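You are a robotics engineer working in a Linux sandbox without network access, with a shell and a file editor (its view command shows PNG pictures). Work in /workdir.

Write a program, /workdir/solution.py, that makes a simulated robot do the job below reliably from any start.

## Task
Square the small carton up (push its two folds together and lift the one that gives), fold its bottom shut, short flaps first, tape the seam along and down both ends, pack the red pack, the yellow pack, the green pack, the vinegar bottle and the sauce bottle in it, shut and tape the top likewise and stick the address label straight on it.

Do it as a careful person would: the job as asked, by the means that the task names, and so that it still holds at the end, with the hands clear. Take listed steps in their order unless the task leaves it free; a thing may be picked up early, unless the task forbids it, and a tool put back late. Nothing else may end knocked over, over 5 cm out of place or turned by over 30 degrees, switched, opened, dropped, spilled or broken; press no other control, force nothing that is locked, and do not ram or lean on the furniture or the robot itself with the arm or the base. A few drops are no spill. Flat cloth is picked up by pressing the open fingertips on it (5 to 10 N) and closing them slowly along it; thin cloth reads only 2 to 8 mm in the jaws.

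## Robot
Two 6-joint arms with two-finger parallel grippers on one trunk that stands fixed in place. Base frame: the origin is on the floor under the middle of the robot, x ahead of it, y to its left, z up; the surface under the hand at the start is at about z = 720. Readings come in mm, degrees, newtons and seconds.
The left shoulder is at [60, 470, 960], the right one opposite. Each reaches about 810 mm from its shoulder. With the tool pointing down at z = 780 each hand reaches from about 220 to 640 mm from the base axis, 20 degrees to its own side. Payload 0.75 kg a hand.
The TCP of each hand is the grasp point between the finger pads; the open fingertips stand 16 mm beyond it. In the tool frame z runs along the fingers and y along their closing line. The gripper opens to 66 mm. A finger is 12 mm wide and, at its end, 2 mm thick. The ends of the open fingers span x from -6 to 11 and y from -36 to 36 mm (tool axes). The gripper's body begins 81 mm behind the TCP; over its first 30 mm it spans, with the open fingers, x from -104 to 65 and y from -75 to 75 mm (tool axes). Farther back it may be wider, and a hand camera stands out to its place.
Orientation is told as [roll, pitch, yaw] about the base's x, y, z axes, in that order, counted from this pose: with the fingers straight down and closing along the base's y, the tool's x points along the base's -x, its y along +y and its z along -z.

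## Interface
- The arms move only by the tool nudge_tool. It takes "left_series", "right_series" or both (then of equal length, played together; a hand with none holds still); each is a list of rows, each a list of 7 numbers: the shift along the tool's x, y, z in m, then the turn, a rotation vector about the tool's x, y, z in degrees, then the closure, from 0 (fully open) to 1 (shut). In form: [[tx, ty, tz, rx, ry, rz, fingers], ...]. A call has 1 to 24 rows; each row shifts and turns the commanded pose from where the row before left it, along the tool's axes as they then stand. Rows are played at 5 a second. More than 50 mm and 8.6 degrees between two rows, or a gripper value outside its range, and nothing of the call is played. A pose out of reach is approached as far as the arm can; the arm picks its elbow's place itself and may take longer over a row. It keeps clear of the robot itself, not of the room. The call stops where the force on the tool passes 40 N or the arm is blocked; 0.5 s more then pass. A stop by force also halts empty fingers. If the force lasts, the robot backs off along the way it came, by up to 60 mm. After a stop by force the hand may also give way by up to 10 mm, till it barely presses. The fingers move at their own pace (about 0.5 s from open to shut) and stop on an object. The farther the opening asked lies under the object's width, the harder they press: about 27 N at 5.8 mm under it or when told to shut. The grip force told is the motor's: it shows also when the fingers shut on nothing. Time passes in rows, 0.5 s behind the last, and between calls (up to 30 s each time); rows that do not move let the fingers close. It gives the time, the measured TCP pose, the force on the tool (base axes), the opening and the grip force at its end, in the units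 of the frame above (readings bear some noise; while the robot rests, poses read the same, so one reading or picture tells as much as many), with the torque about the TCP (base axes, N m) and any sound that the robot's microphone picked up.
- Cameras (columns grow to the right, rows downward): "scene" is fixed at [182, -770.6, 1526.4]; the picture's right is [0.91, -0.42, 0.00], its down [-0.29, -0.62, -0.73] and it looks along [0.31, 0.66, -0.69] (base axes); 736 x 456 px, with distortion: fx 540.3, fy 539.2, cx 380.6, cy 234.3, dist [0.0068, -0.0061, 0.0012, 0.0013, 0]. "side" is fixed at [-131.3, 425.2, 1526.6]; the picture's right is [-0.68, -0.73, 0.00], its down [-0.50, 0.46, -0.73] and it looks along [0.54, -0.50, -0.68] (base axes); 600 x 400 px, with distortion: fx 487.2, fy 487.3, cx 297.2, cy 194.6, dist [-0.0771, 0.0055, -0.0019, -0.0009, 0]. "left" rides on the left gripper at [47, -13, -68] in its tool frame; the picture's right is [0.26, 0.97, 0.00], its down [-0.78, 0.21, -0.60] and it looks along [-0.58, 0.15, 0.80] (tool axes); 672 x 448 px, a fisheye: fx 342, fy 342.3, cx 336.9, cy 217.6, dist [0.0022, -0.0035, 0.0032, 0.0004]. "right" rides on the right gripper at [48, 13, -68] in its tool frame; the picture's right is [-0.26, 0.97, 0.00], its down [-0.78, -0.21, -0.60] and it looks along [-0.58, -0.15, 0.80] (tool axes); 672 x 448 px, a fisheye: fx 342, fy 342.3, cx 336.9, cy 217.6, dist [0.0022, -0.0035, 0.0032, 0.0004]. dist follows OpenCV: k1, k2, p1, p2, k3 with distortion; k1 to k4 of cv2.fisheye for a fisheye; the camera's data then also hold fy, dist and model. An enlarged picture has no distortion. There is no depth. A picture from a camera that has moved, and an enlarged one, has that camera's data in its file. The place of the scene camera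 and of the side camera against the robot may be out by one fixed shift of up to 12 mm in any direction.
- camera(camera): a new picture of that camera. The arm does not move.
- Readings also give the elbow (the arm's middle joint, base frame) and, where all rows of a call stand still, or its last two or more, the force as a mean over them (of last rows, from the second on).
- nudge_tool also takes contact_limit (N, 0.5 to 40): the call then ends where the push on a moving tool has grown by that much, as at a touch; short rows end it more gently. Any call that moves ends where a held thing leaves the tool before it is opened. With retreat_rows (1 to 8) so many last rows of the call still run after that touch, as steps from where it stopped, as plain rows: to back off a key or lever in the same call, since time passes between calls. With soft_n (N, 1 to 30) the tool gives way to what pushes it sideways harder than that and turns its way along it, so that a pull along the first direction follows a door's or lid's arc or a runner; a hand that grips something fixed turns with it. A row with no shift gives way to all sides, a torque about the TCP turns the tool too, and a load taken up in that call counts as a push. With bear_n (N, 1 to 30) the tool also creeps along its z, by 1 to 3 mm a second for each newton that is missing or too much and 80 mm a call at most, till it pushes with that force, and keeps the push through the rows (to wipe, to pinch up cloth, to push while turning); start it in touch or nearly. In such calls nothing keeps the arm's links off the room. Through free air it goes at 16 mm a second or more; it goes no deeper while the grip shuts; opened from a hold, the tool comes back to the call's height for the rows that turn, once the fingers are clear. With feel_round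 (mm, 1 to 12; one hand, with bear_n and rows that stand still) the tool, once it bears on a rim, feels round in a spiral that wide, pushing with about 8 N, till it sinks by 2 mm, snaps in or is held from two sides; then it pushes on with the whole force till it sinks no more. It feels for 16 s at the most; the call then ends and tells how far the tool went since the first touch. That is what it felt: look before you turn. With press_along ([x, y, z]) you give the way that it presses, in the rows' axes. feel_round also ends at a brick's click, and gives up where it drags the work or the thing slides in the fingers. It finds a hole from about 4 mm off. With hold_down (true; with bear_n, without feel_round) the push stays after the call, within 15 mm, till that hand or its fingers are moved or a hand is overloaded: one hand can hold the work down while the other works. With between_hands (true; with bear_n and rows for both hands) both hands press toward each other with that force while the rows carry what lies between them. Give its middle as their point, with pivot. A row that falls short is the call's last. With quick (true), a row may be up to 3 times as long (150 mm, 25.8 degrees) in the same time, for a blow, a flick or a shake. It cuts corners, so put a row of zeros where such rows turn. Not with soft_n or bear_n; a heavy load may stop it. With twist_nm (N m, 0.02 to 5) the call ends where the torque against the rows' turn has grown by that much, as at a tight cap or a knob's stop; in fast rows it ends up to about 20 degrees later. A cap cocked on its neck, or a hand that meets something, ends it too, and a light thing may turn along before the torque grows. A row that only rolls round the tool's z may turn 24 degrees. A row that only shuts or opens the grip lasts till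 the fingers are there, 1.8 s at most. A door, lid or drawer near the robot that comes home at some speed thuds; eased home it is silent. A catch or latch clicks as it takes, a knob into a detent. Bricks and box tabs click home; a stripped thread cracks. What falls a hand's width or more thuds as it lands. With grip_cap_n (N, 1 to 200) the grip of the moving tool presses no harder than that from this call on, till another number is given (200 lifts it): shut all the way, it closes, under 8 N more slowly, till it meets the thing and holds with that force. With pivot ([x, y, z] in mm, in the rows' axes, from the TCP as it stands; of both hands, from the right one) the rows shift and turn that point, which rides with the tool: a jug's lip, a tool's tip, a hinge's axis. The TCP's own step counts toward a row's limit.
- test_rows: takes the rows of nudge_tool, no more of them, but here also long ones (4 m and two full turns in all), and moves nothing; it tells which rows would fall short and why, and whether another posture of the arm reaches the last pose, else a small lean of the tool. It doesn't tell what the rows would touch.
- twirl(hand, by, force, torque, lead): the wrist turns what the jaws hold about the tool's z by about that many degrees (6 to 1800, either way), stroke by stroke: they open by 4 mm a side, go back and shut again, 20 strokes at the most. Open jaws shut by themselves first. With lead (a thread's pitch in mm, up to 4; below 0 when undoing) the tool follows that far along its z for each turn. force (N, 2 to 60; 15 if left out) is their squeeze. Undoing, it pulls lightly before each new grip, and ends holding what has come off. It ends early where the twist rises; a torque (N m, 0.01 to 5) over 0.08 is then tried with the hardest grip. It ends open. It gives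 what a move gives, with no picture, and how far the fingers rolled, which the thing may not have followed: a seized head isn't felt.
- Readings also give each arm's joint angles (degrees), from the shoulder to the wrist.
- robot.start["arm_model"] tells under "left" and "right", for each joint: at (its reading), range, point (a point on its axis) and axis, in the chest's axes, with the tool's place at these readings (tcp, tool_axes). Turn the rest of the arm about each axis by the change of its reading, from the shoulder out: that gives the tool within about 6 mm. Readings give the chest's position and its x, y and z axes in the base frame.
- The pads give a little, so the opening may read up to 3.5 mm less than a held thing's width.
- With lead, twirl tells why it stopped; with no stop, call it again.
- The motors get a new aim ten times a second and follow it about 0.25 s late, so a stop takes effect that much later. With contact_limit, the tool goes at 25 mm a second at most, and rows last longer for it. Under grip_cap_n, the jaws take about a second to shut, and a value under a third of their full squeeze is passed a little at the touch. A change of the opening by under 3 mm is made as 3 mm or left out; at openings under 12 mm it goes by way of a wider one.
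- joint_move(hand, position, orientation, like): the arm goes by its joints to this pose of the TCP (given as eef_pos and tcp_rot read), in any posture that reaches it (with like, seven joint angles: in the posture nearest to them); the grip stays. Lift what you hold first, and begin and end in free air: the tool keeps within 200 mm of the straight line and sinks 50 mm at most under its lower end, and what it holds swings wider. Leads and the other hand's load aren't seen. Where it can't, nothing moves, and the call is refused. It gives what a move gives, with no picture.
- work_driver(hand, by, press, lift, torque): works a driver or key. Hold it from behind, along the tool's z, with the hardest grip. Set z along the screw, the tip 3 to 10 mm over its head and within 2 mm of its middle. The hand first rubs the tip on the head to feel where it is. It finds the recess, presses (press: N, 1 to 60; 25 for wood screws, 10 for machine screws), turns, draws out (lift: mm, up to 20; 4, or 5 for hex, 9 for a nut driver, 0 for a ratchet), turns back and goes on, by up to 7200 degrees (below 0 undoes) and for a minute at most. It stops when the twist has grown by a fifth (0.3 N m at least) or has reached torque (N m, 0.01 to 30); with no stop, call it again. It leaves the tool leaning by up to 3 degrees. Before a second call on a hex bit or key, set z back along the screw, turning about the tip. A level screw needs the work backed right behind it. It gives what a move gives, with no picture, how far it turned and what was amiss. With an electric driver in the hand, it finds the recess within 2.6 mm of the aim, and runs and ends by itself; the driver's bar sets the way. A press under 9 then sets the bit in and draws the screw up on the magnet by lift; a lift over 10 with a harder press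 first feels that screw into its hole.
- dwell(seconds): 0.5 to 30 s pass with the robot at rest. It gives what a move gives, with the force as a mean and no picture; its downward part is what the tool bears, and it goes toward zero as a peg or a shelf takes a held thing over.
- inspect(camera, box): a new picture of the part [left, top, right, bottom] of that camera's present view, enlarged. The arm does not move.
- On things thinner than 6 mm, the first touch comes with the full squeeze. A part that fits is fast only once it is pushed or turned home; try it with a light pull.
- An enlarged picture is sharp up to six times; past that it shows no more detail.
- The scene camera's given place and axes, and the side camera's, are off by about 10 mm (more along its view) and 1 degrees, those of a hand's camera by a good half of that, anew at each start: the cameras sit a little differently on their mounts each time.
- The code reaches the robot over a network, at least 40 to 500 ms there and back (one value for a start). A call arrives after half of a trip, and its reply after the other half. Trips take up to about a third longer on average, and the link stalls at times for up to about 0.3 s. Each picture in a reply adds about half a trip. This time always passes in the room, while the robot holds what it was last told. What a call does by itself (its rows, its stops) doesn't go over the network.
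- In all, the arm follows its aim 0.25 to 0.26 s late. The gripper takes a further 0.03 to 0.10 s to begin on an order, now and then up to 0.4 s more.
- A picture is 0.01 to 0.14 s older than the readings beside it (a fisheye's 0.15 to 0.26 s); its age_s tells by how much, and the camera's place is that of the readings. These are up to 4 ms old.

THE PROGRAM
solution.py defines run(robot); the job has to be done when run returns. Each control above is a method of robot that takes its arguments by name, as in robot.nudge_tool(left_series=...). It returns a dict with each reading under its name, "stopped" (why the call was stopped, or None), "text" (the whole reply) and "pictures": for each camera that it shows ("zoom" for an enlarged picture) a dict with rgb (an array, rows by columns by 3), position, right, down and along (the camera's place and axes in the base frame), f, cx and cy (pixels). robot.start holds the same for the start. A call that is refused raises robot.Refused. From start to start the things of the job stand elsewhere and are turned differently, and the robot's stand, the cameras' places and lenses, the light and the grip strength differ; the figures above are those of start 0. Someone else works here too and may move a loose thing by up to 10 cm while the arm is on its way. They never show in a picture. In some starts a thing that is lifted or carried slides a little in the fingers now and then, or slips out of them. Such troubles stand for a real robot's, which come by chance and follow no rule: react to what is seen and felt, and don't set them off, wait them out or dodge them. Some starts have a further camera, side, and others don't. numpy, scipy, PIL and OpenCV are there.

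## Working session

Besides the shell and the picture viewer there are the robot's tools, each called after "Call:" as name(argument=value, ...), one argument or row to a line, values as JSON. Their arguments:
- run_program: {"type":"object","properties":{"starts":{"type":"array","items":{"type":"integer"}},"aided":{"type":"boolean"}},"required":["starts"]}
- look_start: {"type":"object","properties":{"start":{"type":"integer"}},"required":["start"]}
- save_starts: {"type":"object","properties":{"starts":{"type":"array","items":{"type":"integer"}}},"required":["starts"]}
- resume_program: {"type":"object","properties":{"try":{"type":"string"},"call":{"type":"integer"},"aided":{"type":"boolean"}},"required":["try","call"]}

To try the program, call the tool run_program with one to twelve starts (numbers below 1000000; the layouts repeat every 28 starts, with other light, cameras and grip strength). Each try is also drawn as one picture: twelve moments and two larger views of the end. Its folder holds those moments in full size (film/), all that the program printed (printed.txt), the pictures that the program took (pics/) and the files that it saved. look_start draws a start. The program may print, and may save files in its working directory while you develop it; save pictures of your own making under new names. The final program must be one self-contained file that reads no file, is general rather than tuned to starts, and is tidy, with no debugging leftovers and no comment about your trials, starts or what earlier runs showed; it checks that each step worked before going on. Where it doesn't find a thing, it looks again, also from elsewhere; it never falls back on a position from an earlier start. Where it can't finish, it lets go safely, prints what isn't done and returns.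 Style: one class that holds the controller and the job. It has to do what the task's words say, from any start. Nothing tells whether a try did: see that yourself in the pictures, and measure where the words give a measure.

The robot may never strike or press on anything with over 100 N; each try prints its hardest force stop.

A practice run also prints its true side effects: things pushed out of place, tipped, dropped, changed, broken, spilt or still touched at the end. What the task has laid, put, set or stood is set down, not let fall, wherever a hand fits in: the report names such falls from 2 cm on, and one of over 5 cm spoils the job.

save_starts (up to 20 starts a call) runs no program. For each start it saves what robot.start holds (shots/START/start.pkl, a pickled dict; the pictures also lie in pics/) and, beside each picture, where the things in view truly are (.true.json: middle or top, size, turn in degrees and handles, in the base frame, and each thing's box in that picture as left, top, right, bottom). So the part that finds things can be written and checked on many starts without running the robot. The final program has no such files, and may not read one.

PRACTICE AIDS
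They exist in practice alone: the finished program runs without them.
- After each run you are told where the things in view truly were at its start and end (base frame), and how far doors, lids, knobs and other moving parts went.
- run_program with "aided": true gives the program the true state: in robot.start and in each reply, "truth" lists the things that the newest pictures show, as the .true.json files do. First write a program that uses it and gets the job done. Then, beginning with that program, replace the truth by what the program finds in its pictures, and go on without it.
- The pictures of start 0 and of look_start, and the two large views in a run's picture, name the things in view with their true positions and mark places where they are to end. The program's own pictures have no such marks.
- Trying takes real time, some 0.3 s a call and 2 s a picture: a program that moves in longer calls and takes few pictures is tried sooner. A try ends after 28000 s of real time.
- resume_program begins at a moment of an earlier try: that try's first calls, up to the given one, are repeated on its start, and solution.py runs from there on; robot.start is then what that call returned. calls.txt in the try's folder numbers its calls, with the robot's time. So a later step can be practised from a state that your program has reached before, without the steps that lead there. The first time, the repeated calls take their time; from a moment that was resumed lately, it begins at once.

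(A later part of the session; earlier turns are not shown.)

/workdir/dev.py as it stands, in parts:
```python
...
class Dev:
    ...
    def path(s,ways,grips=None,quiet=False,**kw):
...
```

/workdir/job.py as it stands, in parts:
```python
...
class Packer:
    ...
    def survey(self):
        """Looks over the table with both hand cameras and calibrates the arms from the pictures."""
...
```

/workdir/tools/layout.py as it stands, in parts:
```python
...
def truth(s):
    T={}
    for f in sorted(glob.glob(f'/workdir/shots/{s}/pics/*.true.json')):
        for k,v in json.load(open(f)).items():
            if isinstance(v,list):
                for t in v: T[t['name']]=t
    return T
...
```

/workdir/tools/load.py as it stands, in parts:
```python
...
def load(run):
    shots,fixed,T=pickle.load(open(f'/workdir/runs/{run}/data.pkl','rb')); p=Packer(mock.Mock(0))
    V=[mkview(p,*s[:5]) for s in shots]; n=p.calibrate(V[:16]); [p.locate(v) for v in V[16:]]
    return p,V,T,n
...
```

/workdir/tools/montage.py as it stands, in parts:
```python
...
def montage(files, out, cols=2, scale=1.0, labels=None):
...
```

```bash
cd /workdir; cat src/m_tape.py src/m_pack.py src/m_label.py; cat dv.py mock.py build.py
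```

```text
    # ------------------------------------------------------------------ taping

    @staticmethod
    def gun_grip(lean):
        """Tool pose in the gun's frame. The gun's weight turns it in the jaws till its tail rests on the hand."""
        return pose((-42, -14, 25), axes((sin(lean), 0, -cos(lean)), y=-Y))

    @staticmethod
    def gun_on_box(way):
        """Poses of the gun in the box's level frame along rows of the roller's way."""
        way = np.asarray(way, float)
        return touching(np.outer(way[:, 0], X) + np.outer(way[:, 1], Z), rot(Y, way[:, 2]) @ rot(X, 90), ROLLER)

    @staticmethod
    def side_hold():
        """The left hand on the far flap, clear of the gun."""
        inward = rot(Z, -58) @ X
        return touching((-15, 58, 70), axes(inward * tan(53) - Z, x=inward), END_TIP)

    def take_gun(self):
        """Picks the gun up with the right hand and returns the tool's pose in the gun's frame."""
        gun = self.things['gun']
        self.come_down({'right': gun @ self.gun_grip(48)}, 70, OPENING)
        self.drive({'right': [self.goal['right']] * 5}, opening={'right': 0})
        grip = self.gun_grip(52)
        self.load['right'] = (3.7, place(inv(grip), (30, -5, 29)))
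        self.shift({'right': 40 * Z}, step=6)
        self.shift({'right': 60 * Z}, step=15)
        self.held['right'] = place(inv(grip), GUN_POINTS)
        del self.things['gun']
        return grip

    def return_gun(self, home, grip):
        self.travel({'right': pose(90 * Z) @ home @ grip})
        self.settle({'right': pose(12 * Z) @ home @ grip}, tolerance=2)
        self.move({'right': home @ grip}, rows=4)
        self.load['right'], self.held['right'] = (0.0, np.zeros(3)), np.zeros((0, 3))
        self.move({'right': home @ grip}, rows=2)
        self.drive({'right': [self.goal['right']] * 4}, opening={'right': OPENING})
        self.shift({'right': 70 * Z}, step=15)
        self.things['gun'] = home

    def roll_tape(self, box, grip, way, offset=np.zeros(3)):
        """Runs the roller along part of its way, while the left hand takes half of its thrust.

        Where the roller sinks in farther than planned, the way is shifted, so that the push stays the same.
        """
        roller = pose(place(inv(grip), ROLLER))
        for stop in way:
            force, gun = box[:3, :3] @ [stop[3], 0, stop[4]], box @ self.gun_on_box([stop])[0]
            target = pose(offset + GUN_GIVE * (force @ gun[:3, 1]) * gun[:3, 1]) @ gun @ grip @ roller
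            start = self.wanted('right') @ roller
            rows = max(3, int(gap(start, target)[0] / (7 if force.any() else 20)))
            self.follow({'right': between(start, target, rows) @ inv(roller), 'left': [self.wanted('left')] * rows},
                        push={'right': (force, roller[:3, 3]), 'left': (-20 * Z - force * [0.5, 0.5, 0], TIP)})
            if length(force) > 5 and stop[0] != -122:
                sunk = (self.tool('right') @ roller - target)[:3, 3] @ unit(force)
                offset = limited(offset + 0.7 * sunk * unit(force), 16)
            self.gunnote((stop.round().astype(int), (box[:3,:3].T@offset).round()), box, grip)
        return offset

    def tape_seam(self):
        """Holds the long flaps shut and tapes up one end, along the seam and down the other end."""
        home = self.things['gun']
        grip = self.take_gun()
        box = self.box_level()
        self.gunnote('taken', box, grip)
        self.shut_flaps(box)
        self.travel({'right': box @ self.gun_on_box(TAPE_WAY)[0] @ grip})
        offset = self.roll_tape(box, grip, TAPE_WAY[1:12])
        self.shift({'left': 8 * Z}, rows=4, push={'left': NO_PUSH})
        self.shift({'left': 30 * Z}, opening={'left': 16})
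        self.travel({'left': pose(35 * Z) @ box @ self.side_hold()})
        self.move({'left': box @ self.side_hold()}, rows=5)
        self.move({'left': box @ self.side_hold()}, rows=3, push={'left': (-20 * Z, TIP)})
        self.roll_tape(box, grip, TAPE_WAY[12:], offset)
        self.shift({'right': box[:3, :3] @ (0, -80, 60)}, step=15)
        self.gunnote('away', box, grip)
        self.shift({'left': 8 * Z}, rows=4, push={'left': NO_PUSH})
        self.shift({'left': 50 * Z})
        self.rest('left')
        for T in self.gun_on_box([(-130, 125, 30), (0, 140, 65), (120, 140, 82)]):
            self.move({'right': box @ pose(-70 * Y) @ T @ grip}, free=True)
        self.return_gun(home, grip)
    # ------------------------------------------------------------------ packing

    def top_grip(self, name, lean, offset=0, side=1):
        """Tool pose in a thing's frame, with the fingertips on a pack's header or a bottle's cap."""
        height = self.shapes[name][0][2] + (1 if name in PACKS else 3)
        return pose((-offset, 0, height), axes(-Z - X * tan(lean), x=side * X))

    def grip_room(self, hand, name, places, grip, spare=0):
        """How well a hand fits in on a thing at these places, for each way round that it can be taken."""
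        turns = pose(R=rot(Z, np.arange(0, 360, 180 if name in PACKS else 30)))
        tools = np.asarray(places)[..., None, :, :] @ turns @ grip
        farther = spare * unit(tools[..., :3, 3] - [60, 470 * SIDE[hand], 800])
        paths = np.stack([tools, pose(55 * Z + farther) @ tools], axis=-3)
        return ease(hand, paths, hand_points(36, 8), self.obstacles(name)), turns

    def plan_relay(self, name):
        """The left hand's grip on a thing, and a place on the table where the right hand can take it over."""
        spots = np.array([level(x, y, TABLE, yaw) for x in range(230, 540, 20) for y in range(-80, 130, 20)
                          for yaw in (range(0, 180, 30) if name in PACKS else (0,))])
        size = np.array(self.shapes[name][0]) / 2
        feet = place(spots, block_points((-size[0], size[0]), (-size[1], size[1]), (8, 9), 18))
        free = np.minimum(distance(feet, self.obstacles(name, 'table')) - 8, self.inland(feet).min(1) - 15)
        spots, free = spots[free > 0], free[free > 0]
        taking = self.top_grip(name, *STOWAGE[name][3:])
        free = np.minimum(free, self.grip_room('right', name, spots, taking, 20)[0].max(1))
        spots, free = spots[free > 0], free[free > 0]
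        best = (-np.inf,)
        for lean, side in itertools.product((0, 15, 30), (1, -1)) if len(spots) else ():
            grip = self.top_grip(name, lean, 0, side)
            there, turns = self.grip_room('left', name, spots, grip, 10)
            here = self.grip_room('left', name, self.things[name], grip, 10)[0].max()
            score = np.minimum(np.minimum(there, free[:, None]), here)
            score = np.minimum(score, 24) + 0.02 * (np.minimum(there, 40) + free[:, None]) - lean / 8
            spot, turn = np.unravel_index(score.argmax(), score.shape)
            if score.max() > best[0]:
                best = (score.max(), grip, spots[spot] @ turns[turn])
        if best[0] < 0:
            raise Trouble(f'there is no room to hand the {name} over')
        return best[1:]

    def pick(self, hand, name, grip):
        """Takes a thing from above and lifts it."""
        room, turns = self.grip_room(hand, name, self.things[name], grip)
        self.come_down({hand: pose(22 * Z) @ self.things[name] @ turns[room.argmax()] @ grip}, 25, 36)
        self.settle({hand: self.things[name] @ turns[room.argmax()] @ grip})
        self.drive({hand: [self.goal[hand]] * 5}, opening={hand: 0})
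        self.note(('gripped', name, self.reply[hand + '_width']), [hand])
        size, middle = np.array(self.shapes[name])
        self.held[hand] = place(inv(grip), block_points(*np.column_stack([middle - size / 2, middle + size / 2]), 24))
        del self.things[name]
        self.shift({hand: 24 * Z}, step=6)
        self.shift({hand: 20 * Z}, step=10)

    def put(self, hand, target, height):
        """Brings what a hand holds down from a height, sets it down and draws the hand up again."""
        self.travel({hand: pose(height * Z) @ target})
        self.settle({hand: pose(height * Z) @ target})
        self.move({hand: pose(10 * Z) @ target}, step=14, free=True)
        self.settle({hand: pose(8 * Z) @ target})
        self.move({hand: pose(-Z) @ target}, rows=4)
        self.note('down', [hand])
        self.drive({hand: [self.goal[hand]] * 4}, opening={hand: 34})
        self.held[hand] = np.zeros((0, 3))
        self.move({hand: pose(24 * Z) @ target}, step=8)
        self.move({hand: pose(max(50, height - 90) * Z) @ target}, step=20, free=True)

    def pack(self, name):
        """The left hand brings a thing within the right one's reach, and that stands it in the box."""
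        grip, spot = self.plan_relay(name)
        print(name, 'relay', spot[:2, 3], round(yaw_of(spot)), grip[:3, :3].round(2).tolist())
        self.pick('left', name, grip)
        self.put('left', spot @ grip, 40)
        self.things[name] = spot
        self.rest('left')
        self.look_at(name)
        u, w, tilt, lean, offset = STOWAGE[name]
        grip = self.top_grip(name, lean, offset)
        self.pick('right', name, grip)
        self.put('right', self.box_level() @ pose((u, w, -64 + abs(tilt) / 3), rot(Y, tilt) @ rot(Z, -90)) @ grip, 222)
    # ------------------------------------------------------------------ the label

    @staticmethod
    def label_pinch(pitch, slant, side):
        """Tool pose, in the label's frame, that pinches its free end and bends it up by the pitch."""
        return pose((0, -19, 0), rot(X, -pitch)) @ touching((0, -23, 0), rot(Z, slant) @ axes(Y, x=side * X), TIP)

    def plan_label(self):
        """The tool's ways for peeling the label off and for rolling it onto the box, and its place there."""
        box, blocks, best = self.box_level(), self.obstacles('label'), (-np.inf,)
        label, points = self.things['label'], hand_points(32, 18)
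        peel = pose([(0, 0, -9), (0, 0, 0), (0, -6, 16), (0, -18, 42), (0, -30, 70), (0, -36, 100)])
        roll = pose([(0, 76 - 76 * cos(a), 76 * sin(a) + 1.5 + 30 * (a > 50)) for a in (51, 50, 40, 30, 20, 10, 0)])
        for slant, side in itertools.product((0, -20, 20, -40, 40, -60, 60), (1, -1)):
            takes = [(label @ peel @ self.label_pinch(pitch, slant, side), bend, abs(pitch - 30) / 6)
                     for pitch in (25, 35, 45, 55, 65) for bend in (1, -1)]
            takes = [(np.concatenate([[way[0] @ pose(-35 * Z)], way]), *rest) for way, *rest in takes]
            places = [box @ pose((0, w, 70), rot(Z, yaw)) for w in (33, -33) for yaw in (90, -90)]
            lays = [(np.concatenate([way, [way[-1] @ pose(-35 * Z)]]), bend, abs(pitch - 32) / 3, at)
                    for at in places for pitch in (34, 42) for bend in (1, -1)
                    for way in [at @ roll @ self.label_pinch(pitch, slant, side)]]
            chosen = [max(((min(ease('right', way, points, blocks, bend), most) - most - cost, way, bend, *rest)
                           for way, bend, cost, *rest in options), key=lambda option: option[0])
                      for options, most in ((takes, 18), (lays, 8))]
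            score = chosen[0][0] + chosen[1][0] - abs(slant) / 10
            if score > best[0]:
                best = (score, chosen[0][1:], chosen[1][1:]); self.dbg=(slant,side,round(chosen[0][0]),round(chosen[1][0]))
        if best[0] < -32:
            raise Trouble('the label is out of reach')
        return best[1:]

    def stick_label(self):
        """Peels the label off, rolls it onto the box, and presses it down."""
        (take, bend), (lay, lay_bend, at) = self.plan_label()
        L=self.things['label']
        self.travel({'right': inverse('right', take[0], bend)}, opening={'right': 32})
        self.settle({'right': take[0]})
        self.settle({'right': take[1]})
        self.move({'right': take[2]}, rows=3, opening={'right': [20, 8, 0]})
        self.move({'right': take[2]}, rows=3)
        self.lab('shut',L)
        for T in take[3:]:
            self.move({'right': T}, step=6)
        self.lab('off',L)
        del self.things['label']
        self.held['right'] = block_points((-60, 60), (-25, 25), (20, 115), 40)
        self.travel({'right': inverse('right', lay[0], lay_bend)})
        self.held['right'] = np.zeros((0, 3))
        self.settle({'right': lay[0]})
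        self.settle({'right': lay[1]})
        self.see('hover',at)
        for T in lay[2:-1]:
            self.move({'right': T}, rows=3)
            self.see('lay',at)
        box = self.box_level()
        u, w, _ = place(inv(box) @ at, (0, 12, 0))
        hold = box @ pose(w * Y) @ self.hold_touch(90, u)
        self.come_down({'left': pose(8 * Z) @ hold}, 30, 40)
        self.move({'left': hold}, rows=4, push={'left': (-8 * Z, TIP)})
        self.see('held',at)
        self.drive({'right': [self.goal['right']] * 3}, opening={'right': 12})
        self.see('open',at)
        self.move({'right': lay[-1]}, step=5)
        self.see('out',at)
        self.shift({'right': 60 * Z})
        self.shift({'left': 30 * Z}, step=8, push={'left': NO_PUSH})
        self.rest('left')
        self.see('free',at)
        dabs = [box @ touching((u, w, 70), axes(-Z + Y * tan(10), x=-X), TIP) for u in (0, -19, -38, -50, 19, 38, 50)]
        self.come_down({'right': pose(25 * Z) @ dabs[0]}, 30, 50)
        for T in dabs:
            self.move({'right': pose(25 * Z) @ T}, free=True)
            self.move({'right': T}, rows=4)
            self.move({'right': T}, rows=3, push={'right': (-10 * Z, TIP)})
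            self.move({'right': pose(25 * Z) @ T}, rows=3, push={'right': NO_PUSH})
            self.lab('dab',at)
        self.see('done',at)
"""Dev harness around job.Packer (not part of the final program)."""
import sys,pickle,os,time,traceback
import numpy as np
np.set_printoptions(precision=1,suppress=True,linewidth=170)
import job
from job import *
def tolog(): sys.stdout=open('log.txt','w',buffering=1)
class Spy:
    """wraps the robot: counts calls, keeps truths"""
    def __init__(s,robot,n=0):
        s.r=robot; s.start=robot.start; s.Refused=robot.Refused; s.T={}; s.n=n; s.note(robot.start)
    def note(s,r):
        s.last=r
        for t in r.get('truth',[]): s.T[t['name']]=t
    def __getattr__(s,k):
        f=getattr(s.r,k)
        def g(**a):
            r=f(**a); s.n+=1; s.note(r)
            if r.get('stopped'): print('   STOP',r['stopped'][:140])
            for key in r:
                if 'approached' in key: print('   SHORT',key,r[key])
            return r
        return g
def ncalls(robot): return robot.n
def handcam(h):
    s=SIDE[h]; return pose([47,-13*s,-68],np.column_stack([unit([.26*s,.97,0]),unit([-.78,.21*s,-.6]),unit([-.58,.15*s,.8])]))
def view(h,eye,target,roll=0,up=16):
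    C=handcam(h); ca=rot(Y,up)@C[:3,2]; d=unit(np.array(target,float)-eye)
    R=axes(d,x=rot(d,roll)@-X)@axes(ca,x=X).T
    return pose(np.array(eye,float)-R@C[:3,3],R)
def lv(t,z=TABLE): return level(t['centre'][0],t['centre'][1],z,t['yaw'])
def room(G):
    E=level(G[0,3]-205,G[1,3],TABLE,5.5); C=E@pose((375,215,0))
    return {'far side':E,'card':C,'card top':C}
def world(T):
    W={'flat carton':lv(T['small carton'])@pose((75,0,0))}
    for n in PACKS+BOTTLES: W[n]=lv(T[n],726)
    W['tray']=lv(T['yellow pack'])@pose((40,0,0)); W['label']=lv(T['address label'],795); W['feeder']=lv(T['address label'])@pose((0,26,0))
    W['gun']=lv(T['red tape gun']) if 'red tape gun' in T else level(W['feeder'][0,3]+20,W['feeder'][1,3]-160,TABLE,12)
    return {**W,**room(W['gun'])}
MOCK=bool(os.environ.get('MOCK'))
class Dev(Packer):
    def __init__(s,robot,state=None):
        Packer.__init__(s,Spy(robot))
        if state:
            d=pickle.load(open(state,'rb')); s.robot.T={**d.pop('_T'),**s.robot.T}; s.robot.n=d.pop('_n'); s.__dict__.update(d)
    def save(s,name):
        d={k:v for k,v in s.__dict__.items() if k not in('robot',)}; d['reply']={k:v for k,v in s.reply.items() if k not in('pictures','truth')}
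        pickle.dump(dict(d,_T=s.robot.T,_n=s.robot.n),open(name+'.pkl','wb')); print('SAVED',name,'call',s.robot.n,'t',round(s.reply['t']))
    def carton(s):
        T={t['name']:t for t in s.robot.last.get('truth',[])}; sh=lambda n:''.join(w[0] for w in n.split()[2:])
        c=T.get('small carton'); return ' '.join(f"{sh(n)}:{t['now']:.0f}" for n,t in sorted(T.items()) if 'now' in t and 'carton' in n and abs(t['now'])>.5 and sh(n)!='bw')+(f" c{[int(x) for x in c['centre']]} {c['yaw']:.0f} {c['tilt']}" if c else '')
    def note(s,tag,hands=HANDS,frame=None):
        F=frame if frame is not None else s.things.get('box',s.things.get('flat carton',np.eye(4))); R=F[:3,:3].T
        print(tag,f"t{s.reply['t']:.0f}",*[f"{h[0]} e{R@(s.tool(h)-s.wanted(h))[:3,3]} F{(R@s.reply[h+'_force']).round().astype(int)}" for h in hands],'|',s.carton(),*s.sounds); s.sounds=[]
    def survey(s):
        if MOCK: s.swing({h:np.array(q,float) for h,q in zip(HANDS,SURVEY[-1])}); return []
        V=Packer.survey(s); pickle.dump((s.zero,s.mount,V,dict(s.robot.T)),open('survey.pkl','wb')); print('zero',*[s.zero[h] for h in HANDS]); return V
    def gunnote(s,tag,box,grip):
        s.peek('side' if 'side' in s.robot.start['pictures'] else 'scene'); T={t['name']:t for t in s.robot.last.get('truth',[])}; g=T.get('red tape gun'); t=s.tool('right'); R=box[:3,:3].T
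        print(*(tag if isinstance(tag,tuple) else [tag]),f"t{s.reply['t']:.0f} roller",place(inv(box)@t@inv(grip),ROLLER),'F',(R@s.reply['right_force']).round().astype(int),'w',s.reply['right_width'],*(['gun',R@(g['centre']-place(t@inv(grip),(0,0,29))),g['tilt']] if g else []),'|',s.carton()[-36:],*s.sounds); s.sounds=[]
    def peek(s,c='scene'): s.robot.camera(camera=c)
    def truebox(s,adopt=True):
        if MOCK: return
        s.peek(); c=s.robot.T['small carton']; B=s.things['box']; R=rot(Z,wrap(c['yaw']-yaw_of(B),180))@B[:3,:3]; N=pose(np.array(c['centre'])-75*R[:,1],R)
        print('box at',N[:3,3],round(yaw_of(N)),'off by',(inv(s.box_level())@N)[:3,3],round(yaw_of(N)-yaw_of(B)),'|',s.carton())
        if adopt: s.things['box']=N
def guard(f):
    def run(robot):
        if not MOCK: tolog()
        try: f(robot)
        except Exception: traceback.print_exc(file=sys.stdout)
    return run
def fixedpix(pic,P):
    d=np.array(P,float)-pic['position']; z=d@pic['along']; return np.array([pic['cx']+pic['f']*(d@pic['right'])/z,pic['cy']+pic['f']*(d@pic['down'])/z]),z
def zoomat(p,cam,P,r):
    pic=p.robot.start.get('pictures',{}).get(cam) or p.__dict__.setdefault('cams',{}).get(cam)
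    if pic is None: pic=p.cams[cam]=p.robot.camera(camera=cam)['pictures'][cam]
    (x,y),z=fixedpix(pic,P); k=r*pic['f']/z; H,W=pic['rgb'].shape[:2]
    p.robot.inspect(camera=cam,box=[int(max(0,x-k*1.3)),int(max(0,y-k)),int(min(W,x+k*1.3)),int(min(H,y+k))])
def _look_at(s,name):
    if MOCK: return
    s.peek(); t=s.robot.T[name]; T=lv(t,t['foot_top_z'][0]); D=inv(s.things[name])@T; print('  ',name,'is off by',D[:3,3],round(wrap(yaw_of(D),180)),'tilt',t['tilt']); s.things[name]=T
Dev.look_at=_look_at
def _look(p,h,eye,at,r):
    for roll in (0,30,-30,60,-60,90,-90,130,-130):
        T=view(h,eye,at,roll); q=inverse(h,T)
        if joint_room(q[None])>6 and p.clearance({h:q[None]},p.obstacles())[0]>10: break
    else: print('no view',h,eye); return
    p.travel({h:T}); return _zoom(p,h,at,r)
def _zoom(p,h,at,r):
    v=p.view_of(h,p.robot.camera(camera=h)['pictures'][h]); u=pixels(v,at); k=r*342/length(v['pose'][:3,3]-at)
    if not MOCK: p.robot.inspect(camera=h,box=[int(max(0,u[0]-k)),int(max(0,u[1]-k)),int(min(672,u[0]+k)),int(min(448,u[1]+k))])
    return v
Dev.look=_look; Dev.zoom=_zoom
def _lab(p,tag,F,hands=('right',)):
    t={t['name']:t for t in p.robot.last.get('truth',[])}.get('address label')
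    print(tag,*([place(inv(F),t['centre']),'yaw',round(wrap(t['yaw']-yaw_of(F))),'tilt',t['tilt'],t['size'],t['foot_top_z']] if t else []),*[f"{h[0]} e{F[:3,:3].T@(p.tool(h)-p.wanted(h))[:3,3]} F{(F[:3,:3].T@p.reply[h+'_force']).round().astype(int)} w{p.reply[h+'_width']}" for h in hands],*p.sounds); p.sounds=[]
Dev.lab=_lab
"""Kinematic stand-in for the robot (dev only)."""
import pickle,sys,copy,os
sys.path.insert(0,'/workdir')
from job import *
class Refused(Exception): pass
class Mock:
    Refused=Refused
    def __init__(s,start=0,truth=None):
        s.start=pickle.load(open(f'/workdir/shots/{start}/start.pkl','rb')); s.t=0; s.calls=0; s.pics=0
        sys.path.insert(0,'/workdir/tools'); import layout
        s.truth=list((truth or layout.truth(start)).values()); s.start['truth']=s.truth
        s.aim={h:pose(s.start[h+'_eef_pos'],Rotation.from_euler('xyz',s.start[h+'_tcp_rot'],degrees=True).as_matrix()*[-1,1,-1]) for h in HANDS}; s.w={h:66. for h in HANDS}
    def reply(s):
        r=dict(stopped=None,text='',t=s.t,truth=s.truth); s.calls+=1
        for h in HANDS:
            q=inverse(h,s.aim[h]); q=q+sag(h,q); T=forward(h,q)
            r.update({h+'_eef_pos':T[:3,3].round(1).tolist(),h+'_tcp_rot':Rotation.from_matrix(T[:3,:3]*[-1,1,-1]).as_euler('xyz',degrees=True).round(1).tolist(),h+'_force':[0,0,0],h+'_moment':[0,0,0],h+'_width':s.w[h],h+'_gripper_force':0,h+'_joint angles':np.insert(q,2,0).round(1).tolist()})
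        return r
    def nudge_tool(s,**k):
        n=set()
        for h in HANDS:
            for row in k.get(h+'_series',[]):
                assert length(np.array(row[:3]))<=.05 and length(np.array(row[3:6]))<=8.6 and 0<=row[6]<=1,row
                s.aim[h]=s.aim[h]@pose(np.array(row[:3])*1000,rot(row[3:6])); s.w[h]=66*(1-row[6]); n.add(len(k[h+'_series']))
        assert len(n)==1 and 1<=max(n)<=24,n
        s.t+=.5+.2*max(n); return s.reply()
    def dwell(s,seconds): s.t+=seconds; return s.reply()
    def camera(s,camera): s.pics+=1; return dict(stopped=None,text='',pictures={camera:copy.deepcopy(s.start['pictures'][camera])},truth=s.truth)
    def inspect(s,camera,box): s.pics+=1; return dict(stopped=None,text='',pictures={'zoom':copy.deepcopy(s.start['pictures'][camera])},truth=s.truth)
if __name__=='__main__':
    os.environ['MOCK']='1'
    import runpy; os.makedirs('/tmp/mock',exist_ok=True); os.chdir('/tmp/mock'); os.environ['MOCK']='1'
    for a in sys.argv[1:] or ['0']:
        m=Mock(int(a)); runpy.run_path('/workdir/solution.py')['run'](m); sys.stdout=sys.__stdout__; print('start',a,'calls',m.calls,'pics',m.pics,'t',round(m.t))
"""Concatenates src/ into job.py (the self-contained program)."""
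import glob
mod=''.join(open(f).read() for f in sorted(glob.glob('/workdir/src/[a-l]_*.py')))
order=['control','plan','sight','find','square','carry','flaps','tape','pack','label','job']
import os
meth='\n'.join(open(f'/workdir/src/m_{n}.py').read() for n in order if os.path.exists(f'/workdir/src/m_{n}.py'))
open('/workdir/job.py','w').write(mod+'\n\nclass Packer:\n    """The controller and the job."""\n\n'+meth+'\n\ndef run(robot):\n    Packer(robot).work()\n')
```

```bash
cd /workdir; cat runs/065_start13/solution.py; echo ------; cat runs/085_start13/solution.py; echo -----; cat runs/089_start13/solution.py; echo ----; cat solution.py; echo; cat /tmp/t8.py; cat tools/mosaic.py tools/layout.py tools/plans.py tools/montage.py tools/log.sh
```

```text
import sys; sys.path.insert(0,'/workdir')
from dv import *
@guard
def run(robot):
    p=Dev(robot); p.survey(); p.things=world(p.robot.T); p.save('s0')
    for _ in range(3):
        room,F,st=p.plan_squaring(); D=inv(p.things['flat carton'])@F; print('plan',round(room),D[:2,3],round(yaw_of(D)),st)
        if gap(D,np.eye(4))[0]<1 and abs(yaw_of(D))<1: break
        p.slide_carton(F); p.peek()
        if not MOCK: G=world(p.robot.T)['flat carton']; print('slide error',(inv(F)@G)[:2,3],yaw_of(inv(F)@G)); p.things['flat carton']=G
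    p.save('s1'); print(p.open_sleeve(st,0))
    if MOCK: del p.things['flat carton']; p.things['box']=F@pose((st['left'][1]-75,0,76.6),rot(X,-90))
    p.rest(); p.truebox(); p.save('s2')
    p.roll_box(-90,np.array([360,-110,-42.])); p.rest(); p.truebox(); p.save('s3')
    p.fold_flaps(); p.rest(); p.truebox(); p.save('s4')
------
import sys; sys.path.insert(0,'/workdir')
from dv import *
@guard
def run(robot):
    p=Dev(robot,'/workdir/runs/083_start13/s5.pkl'); p.shapes={**SHAPES,'box':p.shapes['box']}; p.things.update(room(p.things['gun']))
    if MOCK: p.robot.r.aim=dict(p.aim)
    print(p.shapes['box'],p.things['box'].round(1))
    p.truebox(); p.roll_box(180,np.array([358,-110,-40.])); p.rest(); p.truebox(); p.save('s6')
    for n in PACKS+BOTTLES:
        p.look_at(n); p.pack(n); 
        if not MOCK: 
            v=p.photo('right'); p.peek(); t=p.robot.T.get(n); print('  =>',n,place(inv(p.box_level()),t['centre']),t['yaw'],t['tilt'],p.carton())
        p.rest('right'); p.save('s7'+n[0])
    p.truebox()
-----
import sys; sys.path.insert(0,'/workdir')
from dv import *
@guard
def run(robot):
    p=Dev(robot,'/workdir/runs/085_start13/s6.pkl')
    if MOCK: p.robot.r.aim=dict(p.aim)
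    for n in PACKS+BOTTLES:
        p.look_at(n); p.pack(n); 
        if not MOCK: 
            v=p.photo('right'); p.peek(); t=p.robot.T.get(n); print('  =>',n,place(inv(p.box_level()),t['centre']),t['yaw'],t['tilt'],p.carton())
        p.rest('right')
    p.truebox(); p.save('s7')
    p.fold_flaps(); p.rest(); p.truebox(); p.save('s8')
    p.tape_seam(); p.rest(); p.truebox(); p.save('s9')
----
import sys; sys.path.insert(0,'/workdir')
from dv import *
@guard
def run(robot):
    p=Dev(robot,'/workdir/runs/089_start13/s9.pkl')
    if MOCK: p.robot.r.aim=dict(p.aim)
    def see(tag,at): zoomat(p,'scene',at[:3,3]+20*Z,85); p.lab(tag,at,HANDS)
    p.see=see
    p.stick_label(); p.rest(); B=p.box_level(); p.look('left',place(B,(-60,60,280)),place(B,(0,0,70)),130); p.look('left',place(B,(-90,190,130)),place(B,(0,33,70)),90)

import sys; sys.path.insert(0,'/workdir')
from dv import *
p=Packer.__new__(Packer)
def rooms(x,y,yaw,z,way=TAPE_WAY):
    B=level(x,y,z,yaw); r={}
    for h in HANDS: r[h[0]]=min(joint_room(inverse(h,B@spaced(np.array(st)))) for st in p.flap_strokes(h))
    r['hold']=min(joint_room(inverse('left',B@np.array([pose(50*Z)@p.hold_touch(42),p.hold_touch(90),p.side_hold(),pose(40*Z)@p.side_hold()]))),99)
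    r['tape']=joint_room(inverse('right',B@spaced(p.gun_on_box(way))@p.gun_grip(52)))
    return r
if __name__=='__main__':
  for z in (864,792):
    print('z',z)
    for yaw in (-46,-41,-36,-30):
        for x in (330,355,380):
            print(yaw,x,' | '.join(' '.join(f'{v:3.0f}' for v in rooms(x,y,yaw,z).values()) for y in (-60,-90,-120,-150)))
  for z in (864,792):
    B=level(355,-105,z,-41); print(np.c_[TAPE_WAY[:,:3],inverse('right',B@p.gun_on_box(TAPE_WAY)@p.gun_grip(52))].round().astype(int))
import sys,pickle,warnings; sys.path.insert(0,'/workdir'); warnings.simplefilter('ignore')
from dv import *
def fingermask(v):
    m=np.zeros(v['rgb'].shape[:2],np.uint8)
    for s in (1,-1):
        P=finger_points(v['opening']); P=P[P[:,1]*s>0]; uv=pixels(v,place(v['tool'],P))
        cv2.fillConvexPoly(m,cv2.convexHull(uv.round().astype(np.int32)),1)
    return cv2.dilate(m,np.ones((13,13),np.uint8))>0
def mosaic(V,z=720,res=1.5,xr=(120,800),yr=(-750,620)):
    xs=np.arange(xr[1],xr[0],-res); ys=np.arange(yr[1],yr[0],-res); P=np.stack([*np.meshgrid(xs,ys,indexing='ij'),np.full((len(xs),len(ys)),z)],-1)
    L=[]
    for v in V:
        im=v['rgb'].astype('f'); im[fingermask(v)]=np.nan; S=sample(im,pixels(v,P)); d=P-v['pose'][:3,3]; S[(-d[...,2]/length(d))<0.55]=np.nan; L.append(S)
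    return np.nan_to_num(np.nanmedian(L,axis=0)).astype(np.uint8)
if __name__=='__main__':
    ims=[]
    for f in sys.argv[1:]:
        z,m,V,T=pickle.load(open(f,'rb')); M=mosaic(V,res=2)[...,::-1].copy()
        for x in range(200,800,100): cv2.line(M,(0,(800-x)//2),(8,(800-x)//2),(255,255,255)); cv2.putText(M,str(x),(10,(800-x)//2+4),0,.35,(255,255,255))
        for y in range(-700,620,100): cv2.putText(M,str(y),((620-y)//2-10,10),0,.35,(255,255,255))
        ims.append(M)
    cv2.imwrite('/workdir/view/m.png',np.vstack([np.hstack(ims[i:i+2]) for i in range(0,len(ims),2)]))
import json,glob,numpy as np
def truth(s):
    T={}
    for f in sorted(glob.glob(f'/workdir/shots/{s}/pics/*.true.json')):
        for k,v in json.load(open(f)).items():
            if isinstance(v,list):
                for t in v: T[t['name']]=t
    return T
def corners(t):
    a=np.radians(t['yaw']); u=np.array([np.cos(a),np.sin(a)]); w=np.array([-u[1],u[0]]); c=np.array(t['centre'][:2]); s=t['size']
    return np.array([c+u*s[0]/2*i+w*s[1]/2*j for i,j in((1,1),(1,-1),(-1,-1),(-1,1))])
import sys; sys.path.insert(0,'/workdir'); sys.path.insert(0,'/workdir/tools')
from dv import *
import layout
def px(P,s): P=np.asarray(P); return np.stack([(650-P[...,1])*s,(760-P[...,0])*s],-1).round().astype(np.int32)
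def draw(W,extra=(),s=.2,title=''):
    im=np.full((int(640*s),int(1300*s),3),255,np.uint8)
    for n,T in list(W.items())+list(extra):
        (a,b,_),_=SHAPES[n]; c={'tray':(120,120,120),'flat carton':(60,140,200),'box':(0,0,255),'gun':(0,0,120),'feeder':(0,0,0)}.get(n,(0,160,0))
        if n=='box': T=level(*T[:3,3],yaw_of(T))
        cv2.polylines(im,[px(place(T,np.array([[1,1,0],[1,-1,0],[-1,-1,0],[-1,1,0]])*[a/2,b/2,0]),s)],True,c,1,cv2.LINE_AA)
    for y in (470,-470): cv2.circle(im,tuple(px([60,y],s).tolist()),int(510*s),(255,200,200),1,cv2.LINE_AA)
    cv2.line(im,tuple(px([175,600],s).tolist()),tuple(px([175,-600],s).tolist()),(0,0,0))
    cv2.putText(im,title,(3,12),0,.4,(0,0,0)); im[-1]=0; im[:,-1]=0
    return im
def sheet(ims,cols,out):
    ims=ims+[ims[0]*0]*(-len(ims)%cols); cv2.imwrite(out,np.vstack([np.hstack(ims[i:i+cols]) for i in range(0,len(ims),cols)]))
if __name__=='__main__':
    sheet([draw(world(layout.truth(k)),title=str(k),s=.24) for k in range(28)],4,'/workdir/view/m.png')
import sys
from PIL import Image, ImageDraw
def montage(files, out, cols=2, scale=1.0, labels=None):
    ims=[Image.open(f).convert('RGB') if isinstance(f,str) else Image.fromarray(f) for f in files]
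    ims=[i.resize((int(i.width*scale),int(i.height*scale)),Image.LANCZOS) for i in ims]
    w=max(i.width for i in ims);h=max(i.height for i in ims)
    rows=(len(ims)+cols-1)//cols
    M=Image.new('RGB',(w*cols,h*rows))
    for k,i in enumerate(ims):
        d=ImageDraw.Draw(i)
        t=labels[k] if labels else (files[k][-40:] if isinstance(files[k],str) else str(k))
        d.rectangle([0,0,6*len(t)+4,12],fill=(0,0,0)); d.text((2,0),t,fill=(255,255,0))
        M.paste(i,((k%cols)*w,(k//cols)*h))
    M.save(out)
if __name__=='__main__':
    montage(sys.argv[4:],sys.argv[1],int(sys.argv[2]),float(sys.argv[3]))
#!/bin/bash
cd /workdir; R=$(ls -d runs/* | sort -V | tail -1); cat $R/log.txt | cut -c1-${1:-220}
```

View /workdir/view/m.png

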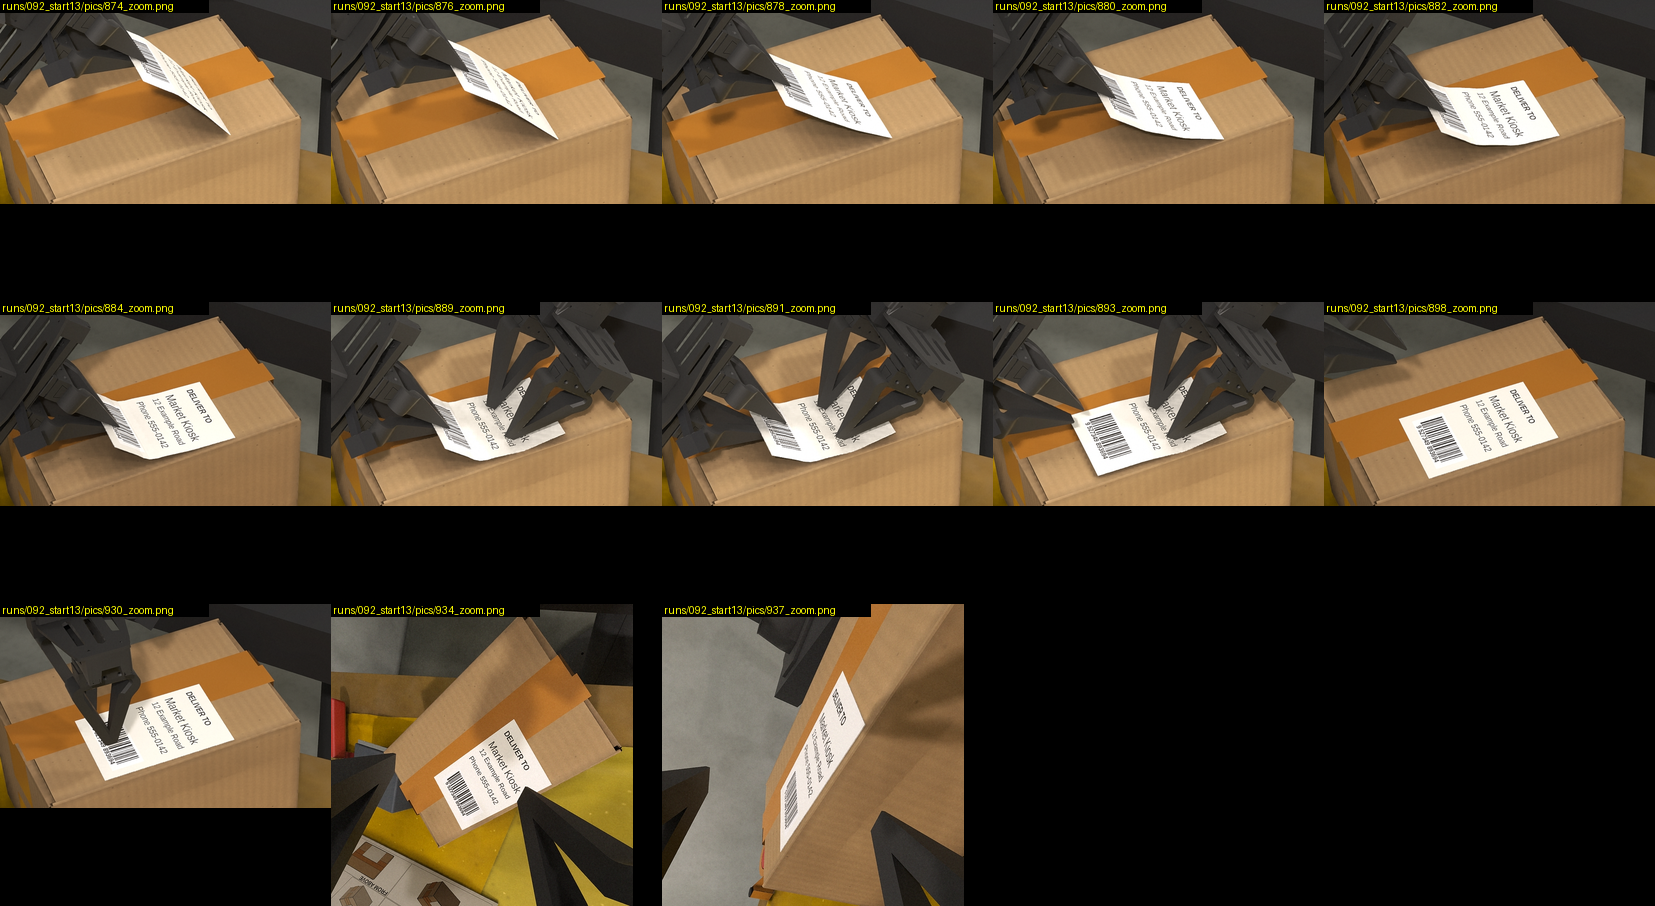

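```bash
cd /workdir; python3 tools/mosaic.py cal/v0.pkl cal/v1.pkl cal/v7.pkl runs/063_start2/survey.pkl runs/064_start8/survey.pkl runs/065_start3/survey.pkl; python3 - <<'E'
import sys; sys.path.insert(0,'tools')
import layout,numpy as np
for k in range(28):
    T=layout.truth(k)
    f=lambda n:'%4.0f %4.0f %4.0f'%(*T[n]['centre'][:2],T[n]['yaw']) if n in T else '      -       '
    print('%2d'%k,'|'.join(f(n) for n in('small carton','yellow pack','red pack','vinegar bottle','sauce bottle','address label','red tape gun')))
print(sorted(T))
E
```

```text
 0  460  -76  -87| 370  247  -11| 355  174  -14| 454  185  -11| 472  274  -11| 460 -409  -84|      -       
 1  424   18  -83| 493  308  110| 563  334  107| 503  413  110| 418  382  110| 459 -331  -83|      -       
 2  447  -24  -80| 589  252  151| 625  317  148| 528  337  151| 484  258  151| 553 -359  -77|      -       
 3  424  -32  -83| 322  324  -79| 249  310  -82| 297  222  -79| 385  240  -79| 459 -381  -83|      -       
 4  386  -14  -86| 516  291 -102| 443  307 -105| 452  207 -102| 540  189 -102| 433 -372  -75|      -       
 5  375  -38  -95| 372  289  -88| 297  286  -91| 330  192  -88| 420  195  -88| 337 -377  -80|      -       
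 6  433  -18  -73| 431  282   84| 505  275   81| 485  372   84| 395  381   84| 558 -375  -93|      -       
 7  363  -38  -64| 435  338  -89| 360  336  -92| 392  242  -89| 482  244  -89| 455 -364  -87|      -       
 8  384 -130  -91| 365  140  141| 413  198  138| 320  234  141| 263  165  141| 387 -463  -94|      -       
 9  423   68  -89| 368  342   23| 397  273   20| 473  337   23| 439  420   23| 457 -312  -85|      -       
10  411  -46  -72| 454  282 -169| 439  356 -172| 352  308 -169| 370  219 -169| 484 -364  -73|      -       
11  480  -29  -87| 525  257  -14| 507  184  -17| 606  190  -14| 628  277  -14| 454 -372  -85|      -       
12  363 -131  -68| 348  252  -58| 285  213  -61| 360  148  -58| 437  195  -58| 467 -456  -92|      -       
13  396   50  -91| 325  320   94| 400  326   91| 363  418   94| 273  411   94| 442 -327  -86|      -       
14  420   53 -109| 409  345  133| 464  396  130| 377  445  133| 311  384  133| 457 -319  -81|      -       
15  426  -46  -78| 343  303  -65| 275  272  -68| 342  198  -65| 424  236  -65| 460 -375  -83|      -       
16  473    4  -83| 518  399 -127| 458  444 -130| 425  349 -127| 498  296 -127| 601 -319  -92|      -       
17  420   18  -77| 491  330  132| 547  380  129| 462  431  132| 394  371  132| 452 -312 -102|      -       
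18  450  -36  -85| 515  245   39| 563  187   36| 617  270   39| 560  340   39| 471 -416  -91|      -       
19  372  -12  -89| 380  213   70| 451  188   67| 454  287   70| 369  317   70| 444 -362  -89|      -       
20  446  -42 -101| 470  302   -2| 467  227   -5| 563  254   -2| 566  344   -2| 385 -375  -88|      -       
21  442 -118  -99| 390  160   36| 434   99   33| 493  179   36| 440  252   36| 491 -475  -87|      -       
22  410 -148  -77| 386  191  -23| 357  122  -26| 456  112  -23| 491  195  -23| 519 -478  -82|      -       
23  455 -133  -79| 487  116   80| 561  103   77| 548  202   80| 460  217   80| 453 -472  -95|      -       
24  424   18  -83| 442  329 -165| 423  402 -168| 338  349 -166| 361  262 -166| 459 -331  -83|      -       
25  360   95  -90| 465  386   30| 502  321   27| 570  394   30| 526  472   30| 440 -271  -93|      -       
26  362 -123  -81| 344  224  -33| 302  161  -36| 398  134  -33| 448  209  -33| 489 -465  -95|      -       
27  478  -26  -84| 582  274  129| 640  321  126| 557  376  129| 487  319  129| 528 -366 -102|      -       
['address label', 'green pack', 'red pack', 'sauce bottle', 'small carton', 'small carton back bottom flap', 'small carton back wall', 'small carton front bottom flap', 'small carton inside', 'small carton left bottom flap', 'small carton left top flap', 'small carton left wall', 'small carton right bottom flap', 'small carton right wall', 'vinegar bottle', 'yellow pack']
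```

View /workdir/view/m.png

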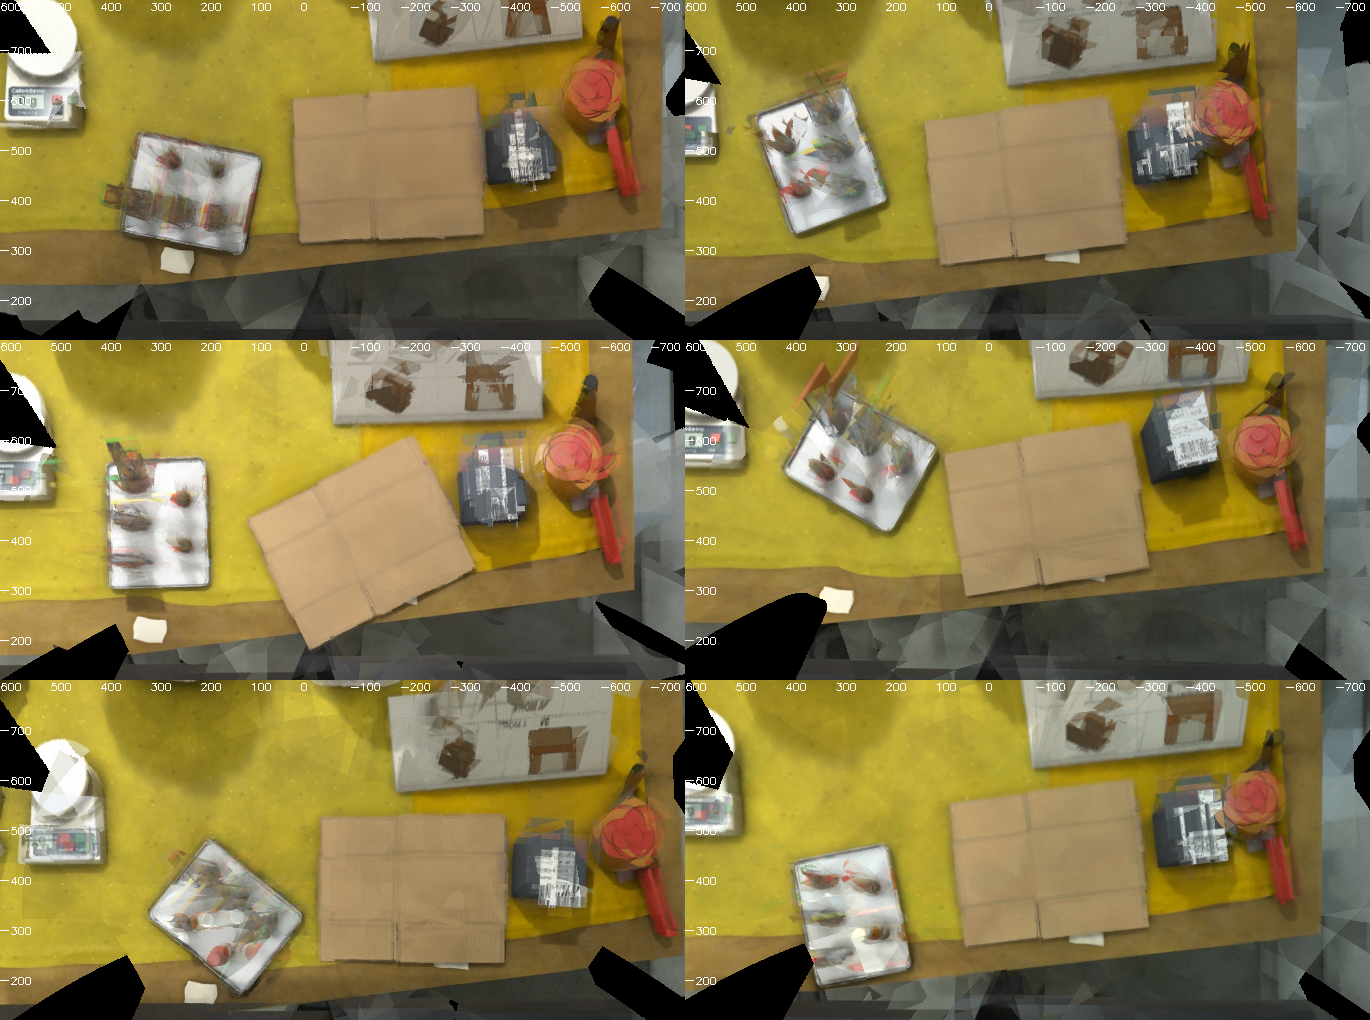

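```bash
cd /workdir; python3 - <<'E'
import sys,pickle; sys.path.insert(0,'tools')
from montage import montage
z,m,V,T=pickle.load(open('runs/065_start3/survey.pkl','rb'))
montage([v['rgb'] for v in V],'view/m.png',4,.72)
for v in V: print(v['hand'],v['pose'][:3,3].round(),v['pose'][:3,2].round(2))
print(T['red tape gun'],T['red pack'],T['vinegar bottle'],T['address label'],sep='\n')
E
```

```text
left [ 301.  331. 1124.] [ 0.59 -0.01 -0.81]
right [ 337. -126. 1196.] [ 0.42  0.01 -0.91]
left [ 289.  483. 1088.] [ 0.29 -0.2  -0.94]
right [ 197.  -67. 1084.] [ 0.61  0.06 -0.79]
left [ 466.  193. 1056.] [ 0.42  0.25 -0.87]
right [ 555. -137. 1084.] [-0.24 -0.05 -0.97]
left [ 280.  119. 1041.] [ 0.58  0.18 -0.8 ]
right [ 223. -246. 1062.] [ 0.57  0.29 -0.77]
left [ 253.   93. 1064.] [ 0.45 -0.68 -0.57]
right [ 250. -268. 1090.] [ 0.42 -0.66 -0.62]
left [ 312.   70. 1110.] [ 0.53 -0.28 -0.8 ]
right [ 255. -524. 1081.] [ 0.34  0.19 -0.92]
left [ 350.  -75. 1022.] [ 0.38  0.63 -0.67]
right [ 414. -553. 1057.] [ 0.48 -0.02 -0.88]
left [ 549.   67. 1023.] [-0.09 -0.23 -0.97]
right [ 368. -394. 1107.] [ 0.49 -0.14 -0.86]
{'name': 'red tape gun', 'centre': [502.0, -521.0, 749.0], 'size': [307.0, 125.0, 58.0], 'yaw': 12.0, 'tilt': 0, 'foot_top_z': [720.0, 778.0], 'handles': [[414.0, -557.0, 749.0]]}
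{'name': 'red pack', 'centre': [249.0, 310.0, 782.0], 'size': [72.0, 35.0, 112.0], 'yaw': -82.0, 'tilt': 0, 'foot_top_z': [726.0, 838.0]}
{'name': 'vinegar bottle', 'centre': [297.0, 222.0, 772.0], 'size': [34.0, 34.0, 92.0], 'yaw': -79.0, 'tilt': 0, 'foot_top_z': [726.0, 818.0]}
{'name': 'address label', 'centre': [459.0, -381.0, 795.0], 'size': [76.0, 114.0, 0.0], 'yaw': -83.0, 'tilt': 0, 'foot_top_z': [794.0, 796.0]}
```

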